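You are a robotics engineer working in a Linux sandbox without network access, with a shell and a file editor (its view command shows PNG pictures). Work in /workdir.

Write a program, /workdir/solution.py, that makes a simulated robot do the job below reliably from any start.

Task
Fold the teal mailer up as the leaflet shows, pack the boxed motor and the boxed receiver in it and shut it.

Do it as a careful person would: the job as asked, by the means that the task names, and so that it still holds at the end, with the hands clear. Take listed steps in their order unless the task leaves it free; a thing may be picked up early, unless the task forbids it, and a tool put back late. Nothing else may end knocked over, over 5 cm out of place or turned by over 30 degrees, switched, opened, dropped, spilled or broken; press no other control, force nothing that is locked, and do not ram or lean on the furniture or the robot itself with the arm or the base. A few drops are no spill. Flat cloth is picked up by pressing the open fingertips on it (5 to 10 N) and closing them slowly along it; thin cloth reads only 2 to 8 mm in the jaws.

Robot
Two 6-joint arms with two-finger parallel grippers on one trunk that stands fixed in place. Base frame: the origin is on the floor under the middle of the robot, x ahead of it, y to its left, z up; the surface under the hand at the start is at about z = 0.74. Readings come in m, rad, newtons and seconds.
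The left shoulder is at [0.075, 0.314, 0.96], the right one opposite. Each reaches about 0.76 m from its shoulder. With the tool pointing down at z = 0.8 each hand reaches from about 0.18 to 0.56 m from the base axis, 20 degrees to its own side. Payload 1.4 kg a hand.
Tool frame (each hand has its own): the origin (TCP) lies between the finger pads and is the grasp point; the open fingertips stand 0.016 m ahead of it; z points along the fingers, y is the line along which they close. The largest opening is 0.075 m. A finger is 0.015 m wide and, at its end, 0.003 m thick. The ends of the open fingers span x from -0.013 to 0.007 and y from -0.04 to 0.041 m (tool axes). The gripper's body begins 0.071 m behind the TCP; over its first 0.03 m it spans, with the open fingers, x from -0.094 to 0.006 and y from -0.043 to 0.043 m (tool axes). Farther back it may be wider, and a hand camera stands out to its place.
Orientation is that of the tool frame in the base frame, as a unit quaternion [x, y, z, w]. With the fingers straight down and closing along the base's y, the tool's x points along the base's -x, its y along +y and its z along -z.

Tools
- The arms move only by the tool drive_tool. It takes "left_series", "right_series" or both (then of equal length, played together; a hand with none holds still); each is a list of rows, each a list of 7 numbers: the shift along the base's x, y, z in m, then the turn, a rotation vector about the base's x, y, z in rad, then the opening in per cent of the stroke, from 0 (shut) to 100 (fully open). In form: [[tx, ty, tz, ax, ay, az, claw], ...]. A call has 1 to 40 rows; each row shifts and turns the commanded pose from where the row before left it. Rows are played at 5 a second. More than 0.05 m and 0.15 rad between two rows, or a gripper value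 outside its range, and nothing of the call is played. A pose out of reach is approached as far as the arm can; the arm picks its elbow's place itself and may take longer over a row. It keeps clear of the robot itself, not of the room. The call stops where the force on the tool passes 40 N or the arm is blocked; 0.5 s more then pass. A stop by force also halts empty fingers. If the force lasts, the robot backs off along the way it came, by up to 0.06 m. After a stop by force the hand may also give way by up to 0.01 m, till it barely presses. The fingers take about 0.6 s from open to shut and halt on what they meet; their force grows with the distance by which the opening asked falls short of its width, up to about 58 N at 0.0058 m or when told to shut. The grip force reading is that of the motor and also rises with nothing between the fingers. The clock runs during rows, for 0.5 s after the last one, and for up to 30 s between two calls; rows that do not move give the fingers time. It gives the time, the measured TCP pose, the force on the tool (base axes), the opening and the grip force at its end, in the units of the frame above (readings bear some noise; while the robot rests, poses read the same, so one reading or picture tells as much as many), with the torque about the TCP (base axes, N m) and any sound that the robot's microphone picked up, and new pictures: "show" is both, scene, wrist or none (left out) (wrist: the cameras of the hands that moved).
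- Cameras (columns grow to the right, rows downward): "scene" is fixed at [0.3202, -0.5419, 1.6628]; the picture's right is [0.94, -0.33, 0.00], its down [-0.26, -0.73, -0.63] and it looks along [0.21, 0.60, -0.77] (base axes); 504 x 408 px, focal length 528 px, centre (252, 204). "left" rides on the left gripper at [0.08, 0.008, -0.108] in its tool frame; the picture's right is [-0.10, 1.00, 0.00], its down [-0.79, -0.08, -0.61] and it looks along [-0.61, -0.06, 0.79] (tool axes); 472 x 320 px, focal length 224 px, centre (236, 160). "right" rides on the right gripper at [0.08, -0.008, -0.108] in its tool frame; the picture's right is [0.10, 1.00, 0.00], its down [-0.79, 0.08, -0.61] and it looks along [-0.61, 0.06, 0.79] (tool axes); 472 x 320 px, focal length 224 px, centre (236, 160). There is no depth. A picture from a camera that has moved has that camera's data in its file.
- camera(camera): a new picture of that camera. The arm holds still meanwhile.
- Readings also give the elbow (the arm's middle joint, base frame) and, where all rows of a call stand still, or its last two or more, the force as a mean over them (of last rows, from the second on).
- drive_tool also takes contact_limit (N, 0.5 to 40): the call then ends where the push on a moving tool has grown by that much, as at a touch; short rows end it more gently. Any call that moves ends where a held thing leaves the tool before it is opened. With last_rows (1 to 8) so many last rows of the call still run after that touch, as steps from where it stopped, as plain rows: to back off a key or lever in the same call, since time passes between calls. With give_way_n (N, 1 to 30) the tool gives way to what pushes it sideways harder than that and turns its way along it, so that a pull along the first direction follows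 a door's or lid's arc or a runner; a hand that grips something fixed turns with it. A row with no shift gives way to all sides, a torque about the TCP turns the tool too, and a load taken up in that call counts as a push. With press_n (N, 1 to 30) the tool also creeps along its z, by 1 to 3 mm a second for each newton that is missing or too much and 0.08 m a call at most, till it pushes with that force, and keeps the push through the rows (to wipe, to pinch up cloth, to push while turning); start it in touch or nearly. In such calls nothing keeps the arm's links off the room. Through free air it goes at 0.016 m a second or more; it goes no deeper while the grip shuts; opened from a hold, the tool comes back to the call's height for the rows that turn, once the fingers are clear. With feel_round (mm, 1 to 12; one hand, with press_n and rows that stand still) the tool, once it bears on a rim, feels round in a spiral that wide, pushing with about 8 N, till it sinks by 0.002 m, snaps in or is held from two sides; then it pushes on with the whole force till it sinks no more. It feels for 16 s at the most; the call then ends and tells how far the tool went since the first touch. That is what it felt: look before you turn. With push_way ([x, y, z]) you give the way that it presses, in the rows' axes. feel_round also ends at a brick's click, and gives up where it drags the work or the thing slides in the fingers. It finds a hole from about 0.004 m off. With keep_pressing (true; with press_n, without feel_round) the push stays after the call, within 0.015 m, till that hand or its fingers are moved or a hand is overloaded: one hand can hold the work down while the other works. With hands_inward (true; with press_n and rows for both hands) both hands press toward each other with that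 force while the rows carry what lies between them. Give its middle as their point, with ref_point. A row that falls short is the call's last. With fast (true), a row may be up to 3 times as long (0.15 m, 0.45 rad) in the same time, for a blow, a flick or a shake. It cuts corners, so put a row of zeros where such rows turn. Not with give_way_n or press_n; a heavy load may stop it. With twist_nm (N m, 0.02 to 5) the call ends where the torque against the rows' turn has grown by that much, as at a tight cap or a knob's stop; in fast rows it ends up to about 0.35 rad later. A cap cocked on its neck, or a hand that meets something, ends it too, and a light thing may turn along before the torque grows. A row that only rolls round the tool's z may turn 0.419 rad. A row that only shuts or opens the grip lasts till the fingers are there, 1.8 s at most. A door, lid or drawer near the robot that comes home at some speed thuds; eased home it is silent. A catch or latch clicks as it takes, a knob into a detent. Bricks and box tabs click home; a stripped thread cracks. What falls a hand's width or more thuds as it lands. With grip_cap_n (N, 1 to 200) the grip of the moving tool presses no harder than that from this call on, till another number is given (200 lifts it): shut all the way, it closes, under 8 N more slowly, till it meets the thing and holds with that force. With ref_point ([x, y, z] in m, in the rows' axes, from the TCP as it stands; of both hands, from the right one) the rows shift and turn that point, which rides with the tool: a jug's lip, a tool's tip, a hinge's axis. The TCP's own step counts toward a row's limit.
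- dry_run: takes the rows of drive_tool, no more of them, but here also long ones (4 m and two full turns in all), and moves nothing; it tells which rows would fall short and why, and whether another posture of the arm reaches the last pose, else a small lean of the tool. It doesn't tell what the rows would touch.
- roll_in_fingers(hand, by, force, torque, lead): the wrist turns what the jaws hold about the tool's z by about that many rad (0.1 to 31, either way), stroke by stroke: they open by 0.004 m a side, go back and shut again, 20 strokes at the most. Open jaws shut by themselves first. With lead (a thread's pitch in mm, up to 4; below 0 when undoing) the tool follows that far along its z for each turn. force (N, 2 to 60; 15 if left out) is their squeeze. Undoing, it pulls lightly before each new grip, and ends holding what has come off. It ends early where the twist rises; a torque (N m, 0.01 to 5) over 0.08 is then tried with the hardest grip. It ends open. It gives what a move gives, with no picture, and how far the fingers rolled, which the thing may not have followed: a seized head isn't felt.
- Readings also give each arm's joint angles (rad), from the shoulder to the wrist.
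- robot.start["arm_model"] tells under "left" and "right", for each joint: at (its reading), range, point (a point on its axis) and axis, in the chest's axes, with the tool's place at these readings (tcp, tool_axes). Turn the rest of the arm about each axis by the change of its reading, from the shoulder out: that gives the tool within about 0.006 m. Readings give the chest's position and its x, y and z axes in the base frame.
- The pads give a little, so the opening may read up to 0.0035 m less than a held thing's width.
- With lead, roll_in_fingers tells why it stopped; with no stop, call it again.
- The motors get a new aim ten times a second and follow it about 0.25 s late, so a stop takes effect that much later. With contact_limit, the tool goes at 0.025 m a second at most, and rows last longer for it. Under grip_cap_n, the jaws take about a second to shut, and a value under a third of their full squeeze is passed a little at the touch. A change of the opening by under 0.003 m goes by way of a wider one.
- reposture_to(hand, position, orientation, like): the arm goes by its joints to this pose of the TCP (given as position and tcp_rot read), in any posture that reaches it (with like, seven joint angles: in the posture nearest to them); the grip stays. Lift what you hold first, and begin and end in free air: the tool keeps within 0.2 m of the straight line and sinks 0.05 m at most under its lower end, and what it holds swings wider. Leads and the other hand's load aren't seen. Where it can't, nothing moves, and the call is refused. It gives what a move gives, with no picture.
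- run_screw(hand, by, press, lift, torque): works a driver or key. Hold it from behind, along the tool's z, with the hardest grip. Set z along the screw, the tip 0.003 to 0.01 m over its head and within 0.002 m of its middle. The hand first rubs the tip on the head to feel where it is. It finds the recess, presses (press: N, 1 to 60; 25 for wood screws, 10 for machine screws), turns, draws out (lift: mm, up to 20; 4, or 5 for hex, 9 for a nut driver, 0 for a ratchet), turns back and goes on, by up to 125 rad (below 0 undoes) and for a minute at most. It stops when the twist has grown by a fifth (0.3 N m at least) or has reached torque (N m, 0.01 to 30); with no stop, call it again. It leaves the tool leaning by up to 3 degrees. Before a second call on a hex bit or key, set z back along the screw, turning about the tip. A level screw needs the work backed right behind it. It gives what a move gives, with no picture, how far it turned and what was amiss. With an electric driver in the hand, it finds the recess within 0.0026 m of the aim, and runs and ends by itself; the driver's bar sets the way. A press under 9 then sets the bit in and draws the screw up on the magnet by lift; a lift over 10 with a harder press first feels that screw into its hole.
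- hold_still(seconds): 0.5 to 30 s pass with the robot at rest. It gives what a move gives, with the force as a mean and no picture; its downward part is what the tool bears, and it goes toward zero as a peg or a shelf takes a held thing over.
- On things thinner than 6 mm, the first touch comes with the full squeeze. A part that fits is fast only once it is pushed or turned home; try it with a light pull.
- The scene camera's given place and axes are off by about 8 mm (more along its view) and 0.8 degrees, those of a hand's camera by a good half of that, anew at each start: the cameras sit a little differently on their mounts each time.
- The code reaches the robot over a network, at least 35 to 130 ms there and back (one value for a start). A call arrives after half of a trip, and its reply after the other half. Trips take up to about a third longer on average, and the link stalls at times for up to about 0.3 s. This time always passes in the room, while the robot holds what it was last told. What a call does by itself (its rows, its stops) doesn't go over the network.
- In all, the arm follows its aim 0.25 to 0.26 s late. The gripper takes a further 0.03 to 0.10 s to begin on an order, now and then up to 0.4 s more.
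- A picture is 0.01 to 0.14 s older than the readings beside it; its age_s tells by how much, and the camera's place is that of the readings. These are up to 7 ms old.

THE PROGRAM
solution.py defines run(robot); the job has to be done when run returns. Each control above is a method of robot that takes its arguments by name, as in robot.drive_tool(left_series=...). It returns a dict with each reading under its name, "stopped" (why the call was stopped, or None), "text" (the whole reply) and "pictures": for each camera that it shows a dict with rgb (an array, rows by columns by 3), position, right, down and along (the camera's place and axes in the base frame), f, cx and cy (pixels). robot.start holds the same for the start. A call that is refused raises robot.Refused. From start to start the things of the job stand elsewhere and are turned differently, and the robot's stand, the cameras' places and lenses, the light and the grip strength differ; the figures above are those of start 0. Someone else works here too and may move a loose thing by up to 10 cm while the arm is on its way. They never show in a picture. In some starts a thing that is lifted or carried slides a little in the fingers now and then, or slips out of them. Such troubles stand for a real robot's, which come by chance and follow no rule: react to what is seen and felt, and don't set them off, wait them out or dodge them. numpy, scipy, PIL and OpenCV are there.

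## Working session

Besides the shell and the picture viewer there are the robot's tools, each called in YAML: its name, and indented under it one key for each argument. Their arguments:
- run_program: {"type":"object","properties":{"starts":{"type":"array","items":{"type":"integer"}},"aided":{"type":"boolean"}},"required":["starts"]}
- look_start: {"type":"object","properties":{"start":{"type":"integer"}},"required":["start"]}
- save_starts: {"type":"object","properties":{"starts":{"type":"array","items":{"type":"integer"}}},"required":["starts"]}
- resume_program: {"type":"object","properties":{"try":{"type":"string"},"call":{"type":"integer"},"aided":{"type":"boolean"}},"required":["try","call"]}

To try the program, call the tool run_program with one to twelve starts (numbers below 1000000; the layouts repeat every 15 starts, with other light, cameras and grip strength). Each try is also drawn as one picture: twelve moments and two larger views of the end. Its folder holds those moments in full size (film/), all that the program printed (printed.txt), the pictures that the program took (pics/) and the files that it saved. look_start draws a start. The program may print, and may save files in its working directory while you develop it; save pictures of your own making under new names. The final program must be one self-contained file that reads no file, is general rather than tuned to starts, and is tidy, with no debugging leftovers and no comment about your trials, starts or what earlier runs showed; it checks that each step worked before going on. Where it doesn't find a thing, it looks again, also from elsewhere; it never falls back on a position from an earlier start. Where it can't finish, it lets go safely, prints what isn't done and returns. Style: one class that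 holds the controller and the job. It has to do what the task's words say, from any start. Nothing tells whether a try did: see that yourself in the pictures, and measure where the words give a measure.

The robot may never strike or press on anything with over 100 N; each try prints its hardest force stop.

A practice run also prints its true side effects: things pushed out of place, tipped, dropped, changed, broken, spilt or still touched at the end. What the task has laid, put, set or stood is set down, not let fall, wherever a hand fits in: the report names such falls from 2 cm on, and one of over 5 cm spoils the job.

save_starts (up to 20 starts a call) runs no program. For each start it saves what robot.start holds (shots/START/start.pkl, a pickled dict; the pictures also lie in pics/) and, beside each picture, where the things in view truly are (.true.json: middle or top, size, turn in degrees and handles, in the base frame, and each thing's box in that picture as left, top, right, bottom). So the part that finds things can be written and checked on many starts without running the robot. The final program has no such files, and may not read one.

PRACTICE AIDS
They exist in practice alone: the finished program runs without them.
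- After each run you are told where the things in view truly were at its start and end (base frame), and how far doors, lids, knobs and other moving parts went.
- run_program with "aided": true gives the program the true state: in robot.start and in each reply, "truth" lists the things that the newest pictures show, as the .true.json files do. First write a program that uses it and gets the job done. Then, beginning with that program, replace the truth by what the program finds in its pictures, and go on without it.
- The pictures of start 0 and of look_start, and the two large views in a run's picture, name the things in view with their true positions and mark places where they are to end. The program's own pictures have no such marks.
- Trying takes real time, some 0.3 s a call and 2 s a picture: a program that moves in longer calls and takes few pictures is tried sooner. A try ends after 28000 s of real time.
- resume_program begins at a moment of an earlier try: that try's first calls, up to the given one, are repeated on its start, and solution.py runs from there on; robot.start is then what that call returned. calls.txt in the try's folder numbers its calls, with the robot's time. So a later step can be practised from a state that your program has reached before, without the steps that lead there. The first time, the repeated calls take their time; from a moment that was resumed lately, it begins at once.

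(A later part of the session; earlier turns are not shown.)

```bash
cd /workdir/src; cat 6_walls.py 7_sides.py
```

```text
    # ---- Front and back walls, and their ears ----

    def tipped(self, y, degrees):
        """The mailer's frame when it is tipped about a line on the table; above 0 its lid rises."""
        return self.mailer() @ hinge(X, Y * y, np.radians(degrees))

    def tip_up(self, side, x, degrees):
        """Tip the mailer's front up by pressing the leaning back wall down. Gives the way back."""
        def presser(share, gap=0):
            place = carry(self.lie(side, 'back', self.angle('back') - share * degrees), (x, 90, CARD + 3 + gap))
            return self.at(side, place, attitude(14, 45, 85))

        self.move({side: [presser(0, 40), presser(0, 8)]})
        self.move({side: [presser(share) for share in np.linspace(0, 1, 6)]}, 6)
        return [presser(.5), presser(0, 5), presser(0, 40)]

    def lift_back_ear(self):
        """Pry up the right ear of the back wall."""
        self.hold(LEFT, (10, 20, CARD), attitude(35, 70, 10), 16)
        self.pry(RIGHT, 'back ear', (119, 68, 0), X, attitude(8, 90, 0, -18), 48, 5 + (0, -1, 1)[self.tries % 3])
        self.note(RIGHT, 'back ear', 11)
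        self.move({RIGHT: [self.at(RIGHT, (160, 72, 45), attitude(48, 90, 0, 5), 24)]})
        self.look(RIGHT)
        self.let_go(LEFT, 30)

    def start_back_wall(self):
        """Take the raised ear between the fingers, and lift the back wall by it."""
        axes = attitude(48, 90, 0, 5)
        above = axes[:, 1] * np.sign(axes[2, 1]) * 13

        def scoop(x, z, push=0):
            return self.at(RIGHT, (x, 72, z) + above, axes, 24, -push * X)

        def grip(degrees, opening, back=0):
            self.expect('back', degrees, 5)
            place = carry(self.lie(RIGHT, 'back ear', 42), (97, 72, CARD / 2))
            tool = turn(X, degrees) @ axes
            return self.at(RIGHT, place - back * tool[:, 2], tool, opening)

        self.move({RIGHT: [self.at(RIGHT, (160, 72, 45), axes, 24)]})
        self.hold(LEFT, (-30, 15, CARD), attitude(48, 0, 90), 18)
        self.move({RIGHT: [scoop(140, 22), scoop(126, 4)]})
        self.move({RIGHT: [scoop(102, 3, 1.5)]}, 4)
        self.move({RIGHT: [grip(0, 10), grip(0, 0)]}, 3)
        self.move({RIGHT: [grip(degrees, 0) for degrees in (10, 20, 30, 40)]}, 5)
        self.move({RIGHT: [grip(20, 0), grip(20, 20), grip(20, 20, 45)]}, 6)
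        self.note(RIGHT, 'back ear', 21)
        self.expect('back', 15, 6)
        self.look(RIGHT)
        self.let_go(LEFT, 30)

    def raise_back_wall(self):
        def poker(degrees, force, gap=0):
            angles = [np.interp(degrees, (15, 60, 90, 120), column)
                      for column in zip((55, 70, 0), (55, 85, 0), (52, 95, 0), (50, 100, 15))]
            self.expect('back', degrees, 8)
            self.expect('lid', force * 7, 4)
            return self.against(RIGHT, 'tuck', (np.interp(degrees, (50, 100), (54, 40)), 198), attitude(*angles),
                                force * np.array([0, -.3, 1]), gap)

        start = self.angle('back')
        under = poker(start, 0, 5)
        self.hold(LEFT, (-30, 15, CARD), attitude(48, 0, 90), 18)
        self.move({RIGHT: [self.shifted(RIGHT, under, (80, -40, 60)), self.shifted(RIGHT, under, (30, -3, 12))]})
        self.move({RIGHT: [under]}, 6)
        self.move({RIGHT: [poker(degrees, 1.5) for degrees in np.linspace(start + 5, 112, 10)]}, 10)
        self.wait(.5 + 4 * self.tries)
        self.log('poked', self.peek(RIGHT))  #D
        self.move({RIGHT: [poker(*step) for step in [(100, 1.2), (85, .8), (70, .4), (60, 0)]]}, 15)
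        self.move({RIGHT: [self.shifted(RIGHT, poker(60, 0), (45, 0, 35)),
                           self.at(RIGHT, (150, 50, 200), attitude(40, 80, 10)),
                           self.at(RIGHT, (190, -20, 130), attitude(35, 70, 20))]})
        self.expect('back', 50, 10)
        self.expect('lid', 8, 5)
        self.let_go(LEFT, 40)
        self.move({LEFT: [self.at(LEFT, (60, 10, 110), attitude(25, 55, 60))]})
        self.look(RIGHT, LEFT)

    def raise_front_wall(self, most=112):
        rest, axes = self.angle('back'), attitude(90, 0, 90, -15)

        def grip(tip, slope, opening=0, back=0, down=0):
            return self.pinch(RIGHT, 'front', slope - tip, (35, -80), axes, opening, back,
                              origin=self.tipped(44.5, -tip), push=turn(X, tip) @ Z * -down)

        tip = rest - 3
        release = self.tip_up(LEFT, 50, tip)
        self.move({RIGHT: [grip(tip, tip, 50, 70)]})
        self.log('tipped', self.peek(RIGHT, 0))  #D
        self.move({RIGHT: [grip(tip, tip, 50), grip(tip, tip, 25), grip(tip, tip)]}, 8)
        self.require(self.arms[RIGHT].width > 1.2, 'the fingers missed the front wall')
        self.move({LEFT: release + [self.at(LEFT, (140, 40, 130), attitude(25, 70, 45))]}, 20)
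        self.log('pinched', self.arms[RIGHT].width, self.peek(LEFT))  #D
        self.move({RIGHT: [grip(tip * (1 - share), tip + (62 - tip) * min(1, 2 * share), down=3) for share in (.25, .5, .75, 1)]}, 8)
        self.log('down', self.peek(LEFT))  #D
        self.move({RIGHT: [grip(0, slope, down=6) for slope in np.linspace(70, most, 5)]}, 8)
        self.log('most', self.peek(LEFT))  #D
        self.move({RIGHT: [grip(0, 90, down=3), grip(0, 70, down=1), grip(0, 58), grip(0, 58, 30), grip(0, 58, 30, 60)]}, 12)
        self.expect('front', most / 2, 8)
        self.look(RIGHT, LEFT, shift=8)

    def crease_front_wall(self):
        """Fold the front wall as far as it goes and hold it there, so that it springs back to near upright."""
        def poker(degrees, force=0, gap=0):
            self.expect('front', degrees, 8)
            return self.against(RIGHT, 'front', (48, -88), attitude(32, 25, 75, -12), force * Z, gap)

        behind = poker(self.angle('front'), gap=6)
        self.move({LEFT: [self.at(LEFT, (75, 15, 100), attitude(35, 75, 45))]})
        self.hold(LEFT, (30, 25, CARD), attitude(35, 75, 45), 18)
        self.move({RIGHT: [self.shifted(RIGHT, behind, (15, -20, 40)), behind]}, 15)
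        self.move({RIGHT: [poker(degrees, 3) for degrees in range(75, 126, 12)] + [poker(132, 4), poker(141, 6 + 1.5 * self.tries)]}, 6)
        self.log('creased', self.peek(LEFT))  #D
        self.wait(12)
        self.move({RIGHT: [poker(degrees, (degrees - 80) / 25) for degrees in range(125, 79, -15)]
                   + [poker(76, gap=6), self.shifted(RIGHT, poker(76, gap=6), (15, -15, 50))]}, 10)
        self.expect('front', 83, 8)
        self.let_go(LEFT, 80)
        self.look(RIGHT, LEFT, shift=8)

    def fold_ear(self, side, wall):
        """Fold an ear nearly flat and hold it there, so that it springs back to square."""
        name, rest = wall + ' ear', self.angle(wall)
        point, first, last = {'front': ((108, -66), (40, 92, -25, -8), (40, 92, -25, -8)),
                              'back': ((109, 72), (55, 102, -5, -21), (55, 90, -15, -25))}[wall]
        start = self.angle((name, side))

        def poker(degrees, force=0, gap=0):
            self.note(side, name, degrees)
            self.expect(wall, rest + (wall == 'back') * force * 6 * np.cos(np.radians(degrees)), 3)
            axes = attitude(*np.add(first, np.clip(degrees / 45, 0, 1) * np.subtract(last, first)))
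            return self.against(side, name, point, axes, force * Z, gap)

        behind = poker(start, gap=5)
        self.move({side: [self.shifted(side, behind, (60, -10, 50)), self.shifted(side, behind, (32, 0, 6))]})
        self.move({side: [behind]}, 6)
        self.move({side: [poker(degrees, 1.8) for degrees in np.linspace(start + 8, 152, 12)]}, 6)
        self.wait(10)
        self.move({side: [poker(130, 1.1), poker(108, .5), poker(90), poker(82, gap=6)]}, 10)
        self.move({side: [self.shifted(side, poker(82, gap=6), (45, -5, 30))]})
        self.note(side, name, 88)
        self.look(side)

    def pin(self, side, tipped=0):
        """Hold the mailer's floor down for the other hand, after bringing it back from being tipped."""
        def finger(degrees, height, shift=(0, 0, 0), lean=.33, force=0):
            place = carry(np.linalg.inv(self.mailer()) @ self.tipped(44.5, -degrees), (20, 2, height))
            return self.at(side, place + shift, turn(X, -lean * degrees) @ attitude(14, 60, 0), push=-force * Z)

        self.move({side: [finger(tipped, 9, (12, .6 * tipped - 8, 75), 0), finger(tipped, 17)]})
        self.move({side: [finger(degrees, 8) for degrees in np.linspace(tipped, 0, 4)[:4 if tipped else 1]]
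                   + [finger(0, 4.5), finger(0, 4.5, force=16)]}, 6)

    def stand_by(self, side):
        self.move({side: [self.at(side, (190, -20, 130), attitude(30, 70, 20))]})

    def fold_ears(self, side):
        rest = self.angle('front')
        self.stand_by(side)
        self.hold_front_wall(-side)
        for wall in ('front', 'back'):
            if self.angle((wall + ' ear', side)) < 75:
                self.fold_ear(side, wall)
        self.release(-side, -44.5, 89 - rest)
        self.expect('front', rest, 5)
        self.inspect()

    def hold_front_wall(self, side, degrees=89):
        """Take the front wall between the fingers, stand it upright and press it down on the table."""
        def grip(degrees, opening=0, back=0, down=0):
            self.expect('front', degrees, 3)
            return self.pinch(side, 'front', degrees, (38, -80), attitude(90, 0, 90, -40), opening, back, push=-down * Z)

        rest = self.angle('front')
        self.move({side: [grip(rest, 30, 80), grip(rest, 30, 40)]})
        self.move({side: [grip(rest, 30), grip(rest, 12), grip(rest, 0), grip(rest, 0)]}, 10)
        self.move({side: [grip(degrees, down=3), grip(degrees, down=12)]}, 5)

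    # ---- Side walls ----

    def strip(self, side):
        return [self.angle((name, side)) for name in ('outer', 'top', 'inner')]

    def note_strip(self, side, *degrees):
        for name, value in zip(('outer', 'top', 'inner'), degrees):
            self.note(side, name, value, 8 if name == 'outer' else 4)

    def lift_strip(self, side):
        """Get the fingertips under a side strip while the mailer is tipped, and crease its outer wall."""
        def poker(degrees, force=0, gap=0):
            self.note_strip(side, degrees, force * 3, force * 2)
            return self.against(side, 'inner', (185, -8), attitude(50, 90, 0, -20), force * Z, gap)

        under = self.at(side, (187, -10, 9), attitude(50, 90, 0, -20))
        self.move({side: [self.shifted(side, under, (70, 0, 90)), self.shifted(side, under, (60, 0, 30))]})
        self.move({-side: [self.at(-side, (40, 50, 140), attitude(14, 45, 70))]})
        release = self.tip_up(-side, 28, self.angle('back') - 5)
        self.move({side: [self.shifted(side, under, (30, 0, 3)), under]}, 12)
        self.move({-side: release + [self.at(-side, (35, 65, 125), attitude(14, 60, 50))]}, 15)
        self.pin(-side, self.angle('back'))
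        self.move({side: [poker(degrees, 1.4) for degrees in range(20, 91, 10)]}, 8)
        self.log('raised', self.peek(-side))  #D
        self.move({side: [poker(70, .7), poker(48), poker(40, gap=10)]}, 14)
        self.move({side: [self.shifted(side, poker(40, gap=10), (45, 0, 15))]})
        self.note_strip(side, 41, 1, 1)
        self.look(side, -side, shift=8)
        self.let_go(-side, 110)
        self.inspect()

    def wrap_strip(self, side):
        """Lead the strip over the ears with one finger, then squeeze its tab into the slot."""
        def finger(angles, normal=0, push=(0, 0, 0), gap=0, opening=58):
            self.note_strip(side, *angles)
            opening = min(opening, .7 * sum(angles))
            panel = self.lie(side, 'inner')
            tilt = np.interp(sum(angles), (90, 135, 160, 195, 220, 240), (48, 50, 40, 31, 18, 4))
            axes = attitude(tilt, 90, 0, np.interp(sum(angles), (100, 200), (-20, -32)))
            place = carry(panel, (188, -8, -gap - self.ahead(axes, panel[:3, 2], 1)))
            return self.at(side, place + turn(Y, tilt) @ X * opening / 2, axes, opening, panel[:3, 2] * normal + push)

        def jaws(opening, height=21, outside=86, down=0):
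            return self.at(side, (outside - max(opening, 10) / 2, 2, height), attitude(-1, 90, 0, -32), opening, -down * Z)

        rest = self.strip(side)
        start = finger(rest, gap=5)
        self.move({side: [self.shifted(side, start, (35, 0, -5))]})
        self.move({side: [start]}, 10)
        for group in [[((60, 3, 2), 1), ((75, 4, 3), 1.3), ((89, 6, 5), 1.6), ((90, 16, 12), 2.6),
                       ((90, 35, 11), 2.2), ((90, 55, 9), 1.8, -.5 * X), ((90, 75, 10), 1.5, -X)],
                      [((89, 92, 18), 1.8, -X), ((88, 92, 40), 2), ((88, 90, 60), 2)]]:
            self.move({side: [finger(np.maximum(angles, rest), *step) for angles, *step in group]}, 5)
            self.log(group[-1][0], self.peek(-side))  #D
        self.move({side: [finger((88, 90, 60), 2, opening=opening) for opening in (50, 42, 36)]}, 5)
        self.move({side: [jaws(28), jaws(28), jaws(22), jaws(22), jaws(16), jaws(16)]}, 5)
        self.clicked = False
        for opening in (12.3, 11.4, 10.7, 10, 9.3, 8.5):
            self.move({side: [jaws(opening + 4, 27)] * 2 + [jaws(opening, 27)] * 2 + [jaws(opening, 23, down=3), jaws(opening, 17, down=4)]
                       + [jaws(opening + 4, 17, down=4)] * 4}, 3)
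            self.log(opening, self.peek(-side))  #D
            if self.clicked:
                break
        self.move({side: [jaws(30, outside=95)] * 3}, 5)
        self.log('open', self.peek(-side))  #D
        self.move({side: [jaws(30, 90, 95)]}, 12)
        self.note_strip(side, 89, 82, 97)

    def press_wall(self, side):
        """Press a side wall's top level, so that its tab goes home and its creases take a set."""
        def presser(height, force=0):
            return self.at(side, (77, 0, height + 3), attitude(0, 90, 0, -32), push=-force * Z)

        self.move({side: [presser(85), presser(85), presser(68)]}, 15)
        self.move({side: [presser(61), presser(61, 12)]}, 3)
        self.log('pressed', self.peek(-side))  #D
        self.wait(8)
        self.move({side: [presser(61), presser(90)]}, 8)
        self.note_strip(side, 89, 87, 92)

    def lean_lid(self, side):
        """Bend the lid back, out of the hands' way."""
        def finger(degrees, force=0, gap=0):
            self.expect('lid', degrees, 6)
            panel = self.lie(side, 'tuck')
            return self.at(side, carry(panel, (48, 203, CARD + 3 + gap)), attitude(48, 45, 40), push=-force * panel[:3, 2])

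        rest = self.angle('lid')
        self.move({side: [finger(rest, gap=45), finger(rest, gap=8)]})
        self.move({side: [finger(degrees, 1.3) for degrees in np.linspace(rest - 8, -42, 5)]}, 10)
        self.wait(6)
        self.move({side: [finger(-25, .5), finger(-10), finger(-10, gap=45)]}, 15)
        self.expect('lid', -20, 8)

    def hold_back_wall(self, side):
        """Take the back wall by an ear, stand it upright and press the ear down on the floor."""
        def grip(degrees, opening=0, back=0, down=0):
            self.expect('back', degrees, 3)
            return self.pinch(side, 'back ear', 90, (105, 73), axes, opening, back, push=-down * Z)

        rest = self.angle('back')
        self.expect('back', 90, 3)
        axes = self.lie(side, 'back ear', 90)[:3, :3].T @ attitude(2, 90, 0, -47)
        self.move({side: [grip(rest, 30, 90), grip(rest, 30, 45)]})
        self.move({side: [grip(rest, 30), grip(rest, 12), grip(rest, 0), grip(rest, 0)]}, 10)
        self.move({side: [grip(degrees, down=5) for degrees in np.linspace(rest, 91, 5)] + [grip(91, down=18)]}, 6)
        self.note(side, 'back ear', 90, 4)

    def clamp(self, side):
        """Hold the mailer by the top of a finished side wall."""
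        def jaws(height, opening, down=0):
            return self.at(side, (79.7, -6 - (height - 46) * 1.2, height), attitude(1.5, 90, 0, -52), opening, -down * Z)

        self.move({side: [jaws(100, 34), jaws(70, 34), jaws(46, 34)]}, 20)
        self.move({side: [jaws(46, 16), jaws(46, 4), jaws(46, 4), jaws(46, 4, 8)]})

    def release(self, side, crease=0, degrees=0):
        """Let go of a wall, after easing it back about its crease so that it does not snap."""
        arm, origin = self.arms[side], self.mailer()
        pose = origin @ hinge(X, Y * crease, np.radians(degrees)) @ np.linalg.inv(origin) @ self.true_pose(arm, arm.joints)
        self.move({side: [SimpleNamespace(pose=pose, opening=arm.opening, push=-down * Z) for down in (3, 1)]}, 3)
        self.move({side: [self.here(side, opening=opening) for opening in (8, 8, 12, 12, 18, 18)]})
        self.move({side: [self.here(side, 40 * Z - 35 * pose[:3, 2])]}, 15)

    def carry_mailer(self, side, target):
        """Slide the held mailer until it lies square at the target."""
        arm, start, end = self.arms[side], self.mailer(), self.square_frame(target)
        held = np.linalg.inv(start) @ self.true_pose(arm, arm.joints)
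        self.move({side: [SimpleNamespace(pose=origin @ held, opening=arm.opening, push=-Z) for origin in (start, end)]}, 6)
        self.state[:3] = *target, -np.pi / 2
```

```bash
cd /workdir; cat dev/o.sh; ls runs | grep 097; for s in 16 27 19; do echo == $s; grep -E "stroke|found|TRY lay|TROUBLE" runs/097_start$s/printed.txt | cut -c1-170 | head -24; done; cat src/dev.py | sed -n 1,60p; cat src/x/dragsim.py; cat dev/sim.py
```

```text
#!/bin/bash
# overview of a multi-start run: o.sh RUN [grep pattern] [tail lines]
for d in /workdir/runs/$1*; do echo "== $(basename $d)"; sed 's/  */ /g; s/\[ /[/g; s/ \]/]/g' $d/log.txt | grep -E "${2:-.}" | tail -${3:-400} | cut -c1-${W:-190}; done
097_start15
097_start16
097_start17
097_start19
097_start20
097_start22
097_start23
097_start24
097_start27
097_start28
== 16
== 27
== 19
    # ---- development ----
    calls = 0
    clicked = False
    tries = 0
    latched = set()
    verbose = False
    truth = {}
    out = None

    def log(self, *a):
        if MailerJob.out is None:
            MailerJob.out = open('log.txt', 'w')
        f = lambda v: np.array2string(v, precision=1, suppress_small=True, max_line_width=200) if isinstance(v, np.ndarray) else (f'{v:.2f}' if isinstance(v, float) else str(v))
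        print(self.calls, *map(f, a), file=MailerJob.out, flush=True)

    def keep_truth(self, reply):
        for t in reply.get('truth') or []:
            self.truth[t['name']] = dict(t, call=self.calls)

    def true_angles(self, since):
        out = {}
        for p in PANELS[1:]:
            n = p if isinstance(p, str) else HANDS[p[1]] + ' ' + p[0]
            n = n.replace('wing', 'lid wing').replace('top', 'wall top').replace('outer', 'outer wall').replace('inner', 'inner wall')
            n = {'front': 'front wall', 'back': 'back wall', 'tuck': 'tuck flap'}.get(n, n)
            t = self.truth.get('teal mailer ' + n)
            if t and t['call'] > since:
                out[p] = t['now']
        return out

    @staticmethod
    def short(p):
        return p if isinstance(p, str) else 'RL'[p[1] < 0] + ''.join(w[0] for w in p[0].split())

    def trace(self, paths):
        M = self.mailer()
        for side in paths if self.verbose or self.reading['stopped'] or 'heard' in self.reading['text'] or 'approached' in self.reading['text'] else ():
            arm = self.arms[side]
            mirror = np.array([side, 1, 1])
            err = (self.true_pose(arm, arm.joints)[:3, 3] - arm.goal[:3, 3]) @ M[:3, :3] * mirror
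            ex = [l[:260].replace("out of reach, approached as far as the arm can","OOR") for l in self.reading['text'].split('\n') if not l.startswith(('left_', 'right_', 'left joints', 'right joints', 'time_s', 'chest', 'stops so far'))]
            self.log(' ', arm.name[0], self.tip(side), 'e', err, 'F', self.felt(side) @ M[:3, :3] * mirror, 'w%.0f' % arm.width, *ex, *(['GAP %.0f' % self.gap()] if self.gap() < 35 else []))

    def mark(self, name):
        import pickle
        d = {k: v for k, v in vars(self).items() if k not in ('robot', 'reading', 'panel_map', 'edge_points', 'edge_normals', 'edge_owners', 'edge_is_cut')}
        pickle.dump(d, open(f'mark_{name}.pkl', 'wb'))
        self.log('MARK', name, 't=%.0f' % self.reading['time_s'])

    def overlay(self, view, state, name):
        im = cv2.resize(np.uint8(255 * (view.rgb / 255) ** .8), None, fx=2, fy=2, interpolation=cv2.INTER_CUBIC)
        if hasattr(view, 'hits') and len(view.hits) == len(view.edges.points):
            for p, h in zip(self.visible_edges(view, state).pixels if 0 else view.edges.pixels, view.hits):
                cv2.circle(im, tuple(np.int32((p * 2 + .5) * 8)), 8, (255, 255, 0) if h else (255, 0, 0), -1, shift=3)
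        cv2.drawContours(im, cv2.findContours(cv2.resize(view.hidden, None, fx=2, fy=2), cv2.RETR_LIST, cv2.CHAIN_APPROX_SIMPLE)[0], -1, (120, 120, 255))
        cv2.imwrite(name, im[..., ::-1])

    def save_look(self, views, spread, true):
        import pickle
        vs = [dict(vars(v), rgb=np.uint8(v.rgb), teal=None, tint=None, evidence=None) for v in views]
def exp(job):
    L=[(445,81,-65),(394,-4,-110),(474,51,-51),(452,-34,-96),(492,-94,-33),(387,44,-79),(404,-28,-74),(313,66,-102),(392,39,8),(472,-129,-139),(391,68,-76),(485,-50,-88),(383,-101,-4),(468,-16,103),(452,-50,-70)]
    job.room_map=np.full((201,201),300.)
    MailerJob.find_blank=lambda s,v=None:None;MailerJob.take=lambda s,k:None
    for i,(x,y,a) in enumerate(L):
        job.state[:3]=x,y,np.radians(a);job.target=(370 if i==13 else 400,0)
        place,angles=LOOKOUTS[0]
        job.move({side:[job.at(side,place,attitude(*angles),STROKE,origin=job.square_frame((0,0)))] for side in HANDS})
        n=0
        while job.squareness()<0 and n<8:
            job.slide_blank();n+=1
        job.log('say',i,n)
#!/usr/bin/env python3
"""dry-run solution.py offline on a fake robot that goes where it is told (finds unreachable poses and crashes)"""
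import sys,os,pickle,glob,numpy as np,runpy,traceback
from scipy.spatial.transform import Rotation
os.makedirs('/tmp/sim',exist_ok=True);os.chdir('/tmp/sim')
G=runpy.run_path('/workdir/solution.py');MJ=G['MailerJob']
st=pickle.load(open('/workdir/shots/3/start.pkl','rb'))
class Rb:
    start=st;t=0;Refused=KeyError
    def reposture_to(s,**k): return dict(st,stopped=None,text='',time_s=s.t)
    def drive_tool(s,**k):
        s.t+=.2*max(len(v) for n,v in k.items() if n.endswith('series'))+.7
        return dict(st,stopped=None,text='',time_s=s.t)
    def hold_still(s,**k): return dict(st,stopped=None,text='',time_s=s.t)
def read_arm(self,arm):
    if not hasattr(arm,'wanted'): return old(self,arm)
    arm.joints=arm.wanted;arm.read=self.chain(arm,arm.joints)[0];arm.width=max(arm.opening,2.5)
old=MJ.read_arm;MJ.read_arm=read_arm
MJ.true_angles=lambda s,k:{p:s.angle(p) for p in G['PANELS'][1:]}
MJ.peek=lambda s,*a:'';MJ.look=lambda s,*a,**k:True;MJ.mark=lambda s,n:None
def trace(self,paths):
    for a in self.arms.values():
        if not hasattr(a,'rows'): a.rows=[(a.wanted,self.solve(a,a.aim,a.wanted)[0],a.opening)]
    rows=[a.rows if a.side in paths else a.rows[-1:] for a in self.arms.values()]
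    n=max(map(len,rows));g=[];m=[]
    for i in sorted({*range(0,n,2),n-1}):
        r=[x[min(i,len(x)-1)] for x in rows]
        for a,x in zip(self.arms.values(),r): a.width=x[2]
        g.append([self.gap([x[k] for x in r]) for k in (0,1)]+[i])
    g=np.array(g);w=[]
    for a,rr in zip(self.arms.values(),rows):
        if a.side in paths:
            q=np.array([x[k] for x in rr for k in (0,1)]);mg=np.minimum(q-a.limits[:,0],np.minimum(a.limits[:,1],[9,9,2.75,9,9,9])-q).min(0)
            if mg.min()<.12: w.append(f'{a.name[0]}J{mg.argmin()+1} {mg.min():.2f}')
    for k,nm in enumerate(('GAP','AIMGAP')):
        if g[:,k].min()<(12,22)[k]: w.append(f'{nm} {g[:,k].min():.0f}@{g[g[:,k].argmin(),2]:.0f}/{n}')
    if PACE[0]>=12 or os.environ.get('C'):
        import cv2
        if not DT: DT.extend(cv2.distanceTransform(np.uint8(self.panel_map!=i+1),cv2.DIST_L2,5)/2 for i in range(len(G['PANELS'])))
        F=np.linalg.inv(self.panel_frames(self.state)[0])
        for a,rr in zip(self.arms.values(),rows):
            if a.side not in paths: continue
            best={}
            for i,x in enumerate(rr):
                c=self.cloud(x[2]);c=c[c[:,2]<-10];P=G['carry'](self.true_pose(a,x[0]),c)
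                v=P[:,2].min()-740
                if v<best.get('table',(3,))[0]: best['table']=(v,i,0)
                for k,f in enumerate(F):
                    L=G['carry'](f,P);cell=np.clip((L[:,:2]+(210,110))*2,0,(839,719));ex=np.linalg.norm(cell/2-(210,110)-L[:,:2],axis=1);cell=cell.astype(int)
                    d=np.hypot(DT[k][cell[:,1],cell[:,0]]+ex,L[:,2]-1.5)-1.5;need=np.minimum(-c[:,2]*.12,10);j=(d-need).argmin();nm=self.short(G['PANELS'][k])
                    if d[j]-need[j]<0 and d[j]<best.get(nm,(99,))[0]: best[nm]=(d[j],i,-c[j,2])
            w+=[f'{a.name[0]}:{k}{v[0]:.0f}@{v[1]}/{len(rr)}s{v[2]:.0f}' for k,v in best.items()]
    for a,rr in zip(self.arms.values(),rows):
        if a.side in paths:
            B=[self.body(a,x[k]) for x in rr[::2]+rr[-1:] for k in (0,1)]
            r=min(min(np.hypot(*b[0][:,:2].T).min(),np.hypot(*b[1][:,:2].T).min()-36) for b in B)
            if r<float(os.environ.get('R',192)): w.append(f'{a.name[0]}BODY {r:.0f} J3 {max(x[1][2] for x in rr):.2f}')
    for a in self.arms.values(): a.width=max(a.opening,2.5)
    if os.environ.get('V'): print(self.calls,g.round().tolist())
    if w: print(self.calls,[f'{f.name}:{f.lineno}' for f in traceback.extract_stack()[-6:-3] if 'solution' in f.filename],*w)
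MJ.trace=trace
DT=[];PACE=[0];om=MJ.move
def move(self,paths,pace=35,**k): PACE[0]=pace;return om(self,paths,pace,**k)
MJ.move=move
MJ.log=lambda s,*a:print(*a) if a and str(a[0]) in ('UNREACH','TROUBLE','FAILED','say') else None
r=Rb()
try: G['run'](r);print('ok t=%.0f'%r.t)
except Exception: print(getattr(MJ,'unreach',''),traceback.format_exc(limit=-5)[-900:])
```

```bash
cd /workdir; for s in 16 27 19; do echo == $s; sed 's/  */ /g; s/\[ /[/g; s/ \]/]/g' runs/097_start$s/log.txt | grep -E "stroke|found|TROUBLE" | cut -c1-150 | head -18; done; sed -n 60,115p src/dev.py
```

```text
== 16
4 found [392.8 -4.5] 249.54 1.00 834.00 [0.394, -0.004, 0.741] -110.0
24 found [386. -3.8] 250.60 1.00 609.00 [0.394, -0.004, 0.741] -110.0
74 found [384.1 -3.6] 251.27 1.00 851.00 [0.393, -0.005, 0.742] -109.0
74 stroke [426.8 -18. 4.4] [440. 0. 4.7] [(122, 49, 45), (-122, -49, 225)]
81 found [389. -5.1] 258.33 0.99 473.00 [0.4, -0.007, 0.742] -102.0
81 stroke [433.1 -14.2 4.5] [440. 0. 4.7] [(122, 49, 45), (-122, -49, 225)]
88 found [389. -5.2] 258.36 0.99 474.00 [0.4, -0.007, 0.742] -102.0
88 stroke [433.1 -14.3 4.5] [440. 0. 4.7] [(122, 49, 45), (-122, -49, 225)]
95 found [389.1 -5.1] 258.40 0.99 472.00 [0.4, -0.007, 0.742] -102.0
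95 stroke [433.2 -14.2 4.5] [440. 0. 4.7] [(122, 49, 45), (-122, -49, 225)]
102 found [389.2 -5.1] 258.33 0.99 473.00 [0.4, -0.007, 0.742] -102.0
102 stroke [433.3 -14.2 4.5] [440. 0. 4.7] [(122, 49, 45), (-122, -49, 225)]
109 found [389.8 -4.6] 258.88 0.99 474.00 [0.4, -0.006, 0.741] -102.0
109 stroke [434. -13.3 4.5] [440. 0. 4.7] [(122, 49, 45), (-122, -49, 225)]
116 found [390.1 -4.4] 258.92 0.99 473.00 [0.4, -0.006, 0.741] -102.0
116 stroke [434.2 -13.1 4.5] [440. 0. 4.7] [(122, 49, 45), (-122, -49, 225)]
123 found [389.7 -4.4] 258.92 0.99 473.00 [0.4, -0.006, 0.741] -102.0
123 stroke [433.9 -13.1 4.5] [440. 0. 4.7] [(122, 49, 45), (-122, -49, 225)]
== 27
4 found [381. -99.3] 355.78 0.99 742.00 [0.383, -0.101, 0.741] -4.0
23 found [381.4 -108.5] 354.91 0.99 399.00 [0.383, -0.101, 0.741] -4.0
48 found [379.3 -106.9] 354.82 0.99 759.00 [0.383, -0.101, 0.741] -4.0
48 stroke [383.4 -62.1 6.2] [435. 0. 5.1] [(122, -49, -45), (-75, 182, 140)]
55 found [373.2 -45.7] 301.92 0.99 459.00 [0.376, -0.039, 0.742] -57.0
55 stroke [411.4 -21.9 5.3] [435. 0. 4.7] [(122, -49, -45), (-122, 49, 135)]
62 found [384.1 -1.2] 272.50 0.99 506.00 [0.386, 0.006, 0.742] -87.0
62 stroke [429.1 0.8 4.8] [450. 0. 4.7] [(122, -49, -45), (-122, 49, 135)]
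69 found [381.2 -4.7] 271.89 0.99 468.00 [0.383, 0.002, 0.742] -87.0
69 stroke [426.1 -3.2 4.7] [450. 0. 4.7] [(122, -49, -45), (-122, 49, 135)]
76 found [374.4 -10.9] 270.56 0.99 441.00 [0.376, -0.004, 0.742] -88.0
76 stroke [419.4 -10.5 4.7] [450. 0. 4.7] [(122, -49, -45), (-122, 49, 135)]
83 found [374.4 -10.8] 270.67 0.99 442.00 [0.376, -0.004, 0.742] -88.0
83 stroke [419.4 -10.3 4.7] [450. 0. 4.7] [(122, -49, -45), (-122, 49, 135)]
90 found [374.9 -10.7] 270.58 0.99 444.00 [0.376, -0.004, 0.742] -88.0
90 stroke [419.9 -10.3 4.7] [450. 0. 4.7] [(122, -49, -45), (-122, 49, 135)]
97 found [374.4 -10.9] 270.64 0.98 443.00 [0.376, -0.004, 0.742] -88.0
97 stroke [419.4 -10.4 4.7] [450. 0. 4.7] [(122, -49, -45), (-122, 49, 135)]
== 19
4 found [488.7 -99.] 326.88 0.97 736.00 [0.492, -0.094, 0.741] -33.0
24 found [485.3 -91.9] 327.60 1.00 298.00 [0.492, -0.094, 0.741] -33.0
49 found [485.4 -89.1] 327.64 0.99 651.00 [0.492, -0.094, 0.741] -33.0
49 stroke [509.5 -51.1 5.7] [450. 0. 4.7] [(122, -49, -45), (-122, 49, 135)]
56 found [382.6 -32.8] 276.03 0.99 423.00 [0.389, -0.036, 0.742] -85.0
56 stroke [427.3 -28. 4.8] [450. 0. 4.7] [(122, -49, -45), (-122, 49, 135)]
63 found [384.6 -22.4] 273.76 0.98 432.00 [0.392, -0.025, 0.742] -87.0
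63 stroke [429.5 -19.4 4.8] [450. 0. 4.7] [(122, -49, -45), (-122, 49, 135)]
70 found [384.6 -22.4] 273.71 0.98 428.00 [0.392, -0.025, 0.742] -87.0
70 stroke [429.6 -19.5 4.8] [450. 0. 4.7] [(122, -49, -45), (-122, 49, 135)]
77 found [384.7 -18.9] 272.84 0.98 428.00 [0.392, -0.022, 0.742] -88.0
77 stroke [429.6 -16.7 4.8] [450. 0. 4.7] [(122, -49, -45), (-122, 49, 135)]
84 found [389.8 -10.4] 273.00 0.98 437.00 [0.397, -0.014, 0.742] -88.0
84 stroke [434.8 -8. 4.8] [450. 0. 4.7] [(122, -49, -45), (-122, 49, 135)]
91 found [389.7 -10.3] 272.99 0.98 434.00 [0.397, -0.014, 0.742] -88.0
91 stroke [434.7 -7.9 4.8] [450. 0. 4.7] [(122, -49, -45), (-122, 49, 135)]
98 found [390. -10.4] 272.98 0.99 435.00 [0.397, -0.014, 0.742] -88.0
98 stroke [434.9 -8.1 4.8] [450. 0. 4.7] [(122, -49, -45), (-122, 49, 135)]
        vs = [dict(vars(v), rgb=np.uint8(v.rgb), teal=None, tint=None, evidence=None) for v in views]
        pickle.dump((vs, self.state.copy(), spread, true), open(f'look_{self.calls:03d}.pkl', 'wb'))

    def report(self, views, fit, true):
        d = (fit.state[:2] - self.state[:2])
        a = np.degrees(fit.state[3:]); sd = np.degrees(np.sqrt(np.diag(fit.spread)[3:]))
        txt = ' '.join(f"{self.short(p)}={v:.0f}" + (f"~{s:.0f}" if s > 2.5 else '') + (f"({true[p]:.0f})" if p in true else '') for p, v, s in zip(PANELS[1:], a, sd) if abs(v) > 2.5 or abs(true.get(p, 0)) > 1.5)
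        self.log('LOOK', [v.side for v in views], '%.2f/%d' % (fit.share, fit.sought.sum()), fit.state[:2], '%.1f' % wrap(np.degrees(fit.state[2])), 'd', d, txt)
        for v in views:
            self.overlay(v, fit.state, f'v{self.calls:03d}_{HANDS.get(v.side, "scene")[0]}.jpg')

    def log_box(self, name, views, score, place):
        t = self.truth.get('boxed ' + name)
        if place is None:
            return self.log('BOX', name, 'none')
        self.log('BOX', name, [v.side for v in views], '%.2f' % score, place[:2], '%.0f' % np.degrees(place[2]), *([
            'err', place[:2] - np.array(t['centre'][:2]) * 1e3, '%.0f' % wrap(np.degrees(place[2]) - t['yaw'], 90 if name == 'motor' else 180),
            'z', t['foot_top_z'], 'OLD' * (t['call'] < self.calls - 2)] if t else []))

    def peek(self, *sides):
        since = self.calls
        for side in sides:
            self.calls += 1
            self.keep_truth(self.robot.camera(camera=HANDS.get(side, 'scene')))
        t = self.truth.get('teal mailer', {})
        return ' '.join([str(t.get('centre')), str(t.get('yaw'))] + [f'{self.short(p)}={a:.1f}' for p, a in self.true_angles(since).items() if abs(a) > .45])

    _clouds = {}

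    def cloud(self, w):
        from scipy.spatial import ConvexHull
        w = int(round(w / 5) * 5)
        if w not in self._clouds:
            P = []
            for piece in self.hand_shape(w):
                for t in piece[ConvexHull(piece).simplices].astype(float):
                    n = int(max(np.linalg.norm(t[0] - t[1]), np.linalg.norm(t[0] - t[2]), np.linalg.norm(t[1] - t[2])) / 9) + 1
                    P += [t[0] + (t[1] - t[0]) * i / n + (t[2] - t[0]) * j / n for i in range(n + 1) for j in range(n + 1 - i)]
            P = np.array(P)
            self._clouds[w] = P[np.unique(np.round(P / 8), axis=0, return_index=True)[1]]
        return self._clouds[w]

    def body(self, arm, joints):
        pose, p, ax = self.chain(arm, joints)
        links = np.vstack([np.linspace(a, b, 14) for a, b in [(p[2], p[3]), (p[3], p[4]), (p[4], p[5]), (p[4] - 30 * ax[4], p[4] + 30 * ax[4])]])
        return carry(pose, self.cloud(arm.width)), links

    def gap(self, joints=None):
        from scipy.spatial import cKDTree
        if joints is None:
            shift = lambda arm: self.true_pose(arm, arm.joints) @ np.linalg.inv(self.chain(arm, arm.joints)[0])
            a, b = [[carry(shift(arm), q) for q in self.body(arm, arm.joints)] for arm in self.arms.values()]
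        else:
            a, b = [self.body(arm, q) for arm, q in zip(self.arms.values(), joints)]
        return min(cKDTree(a[i]).query(b[k], distance_upper_bound=160)[0].min() - 36 * (i + k) for i in (0, 1) for k in (0, 1))
```

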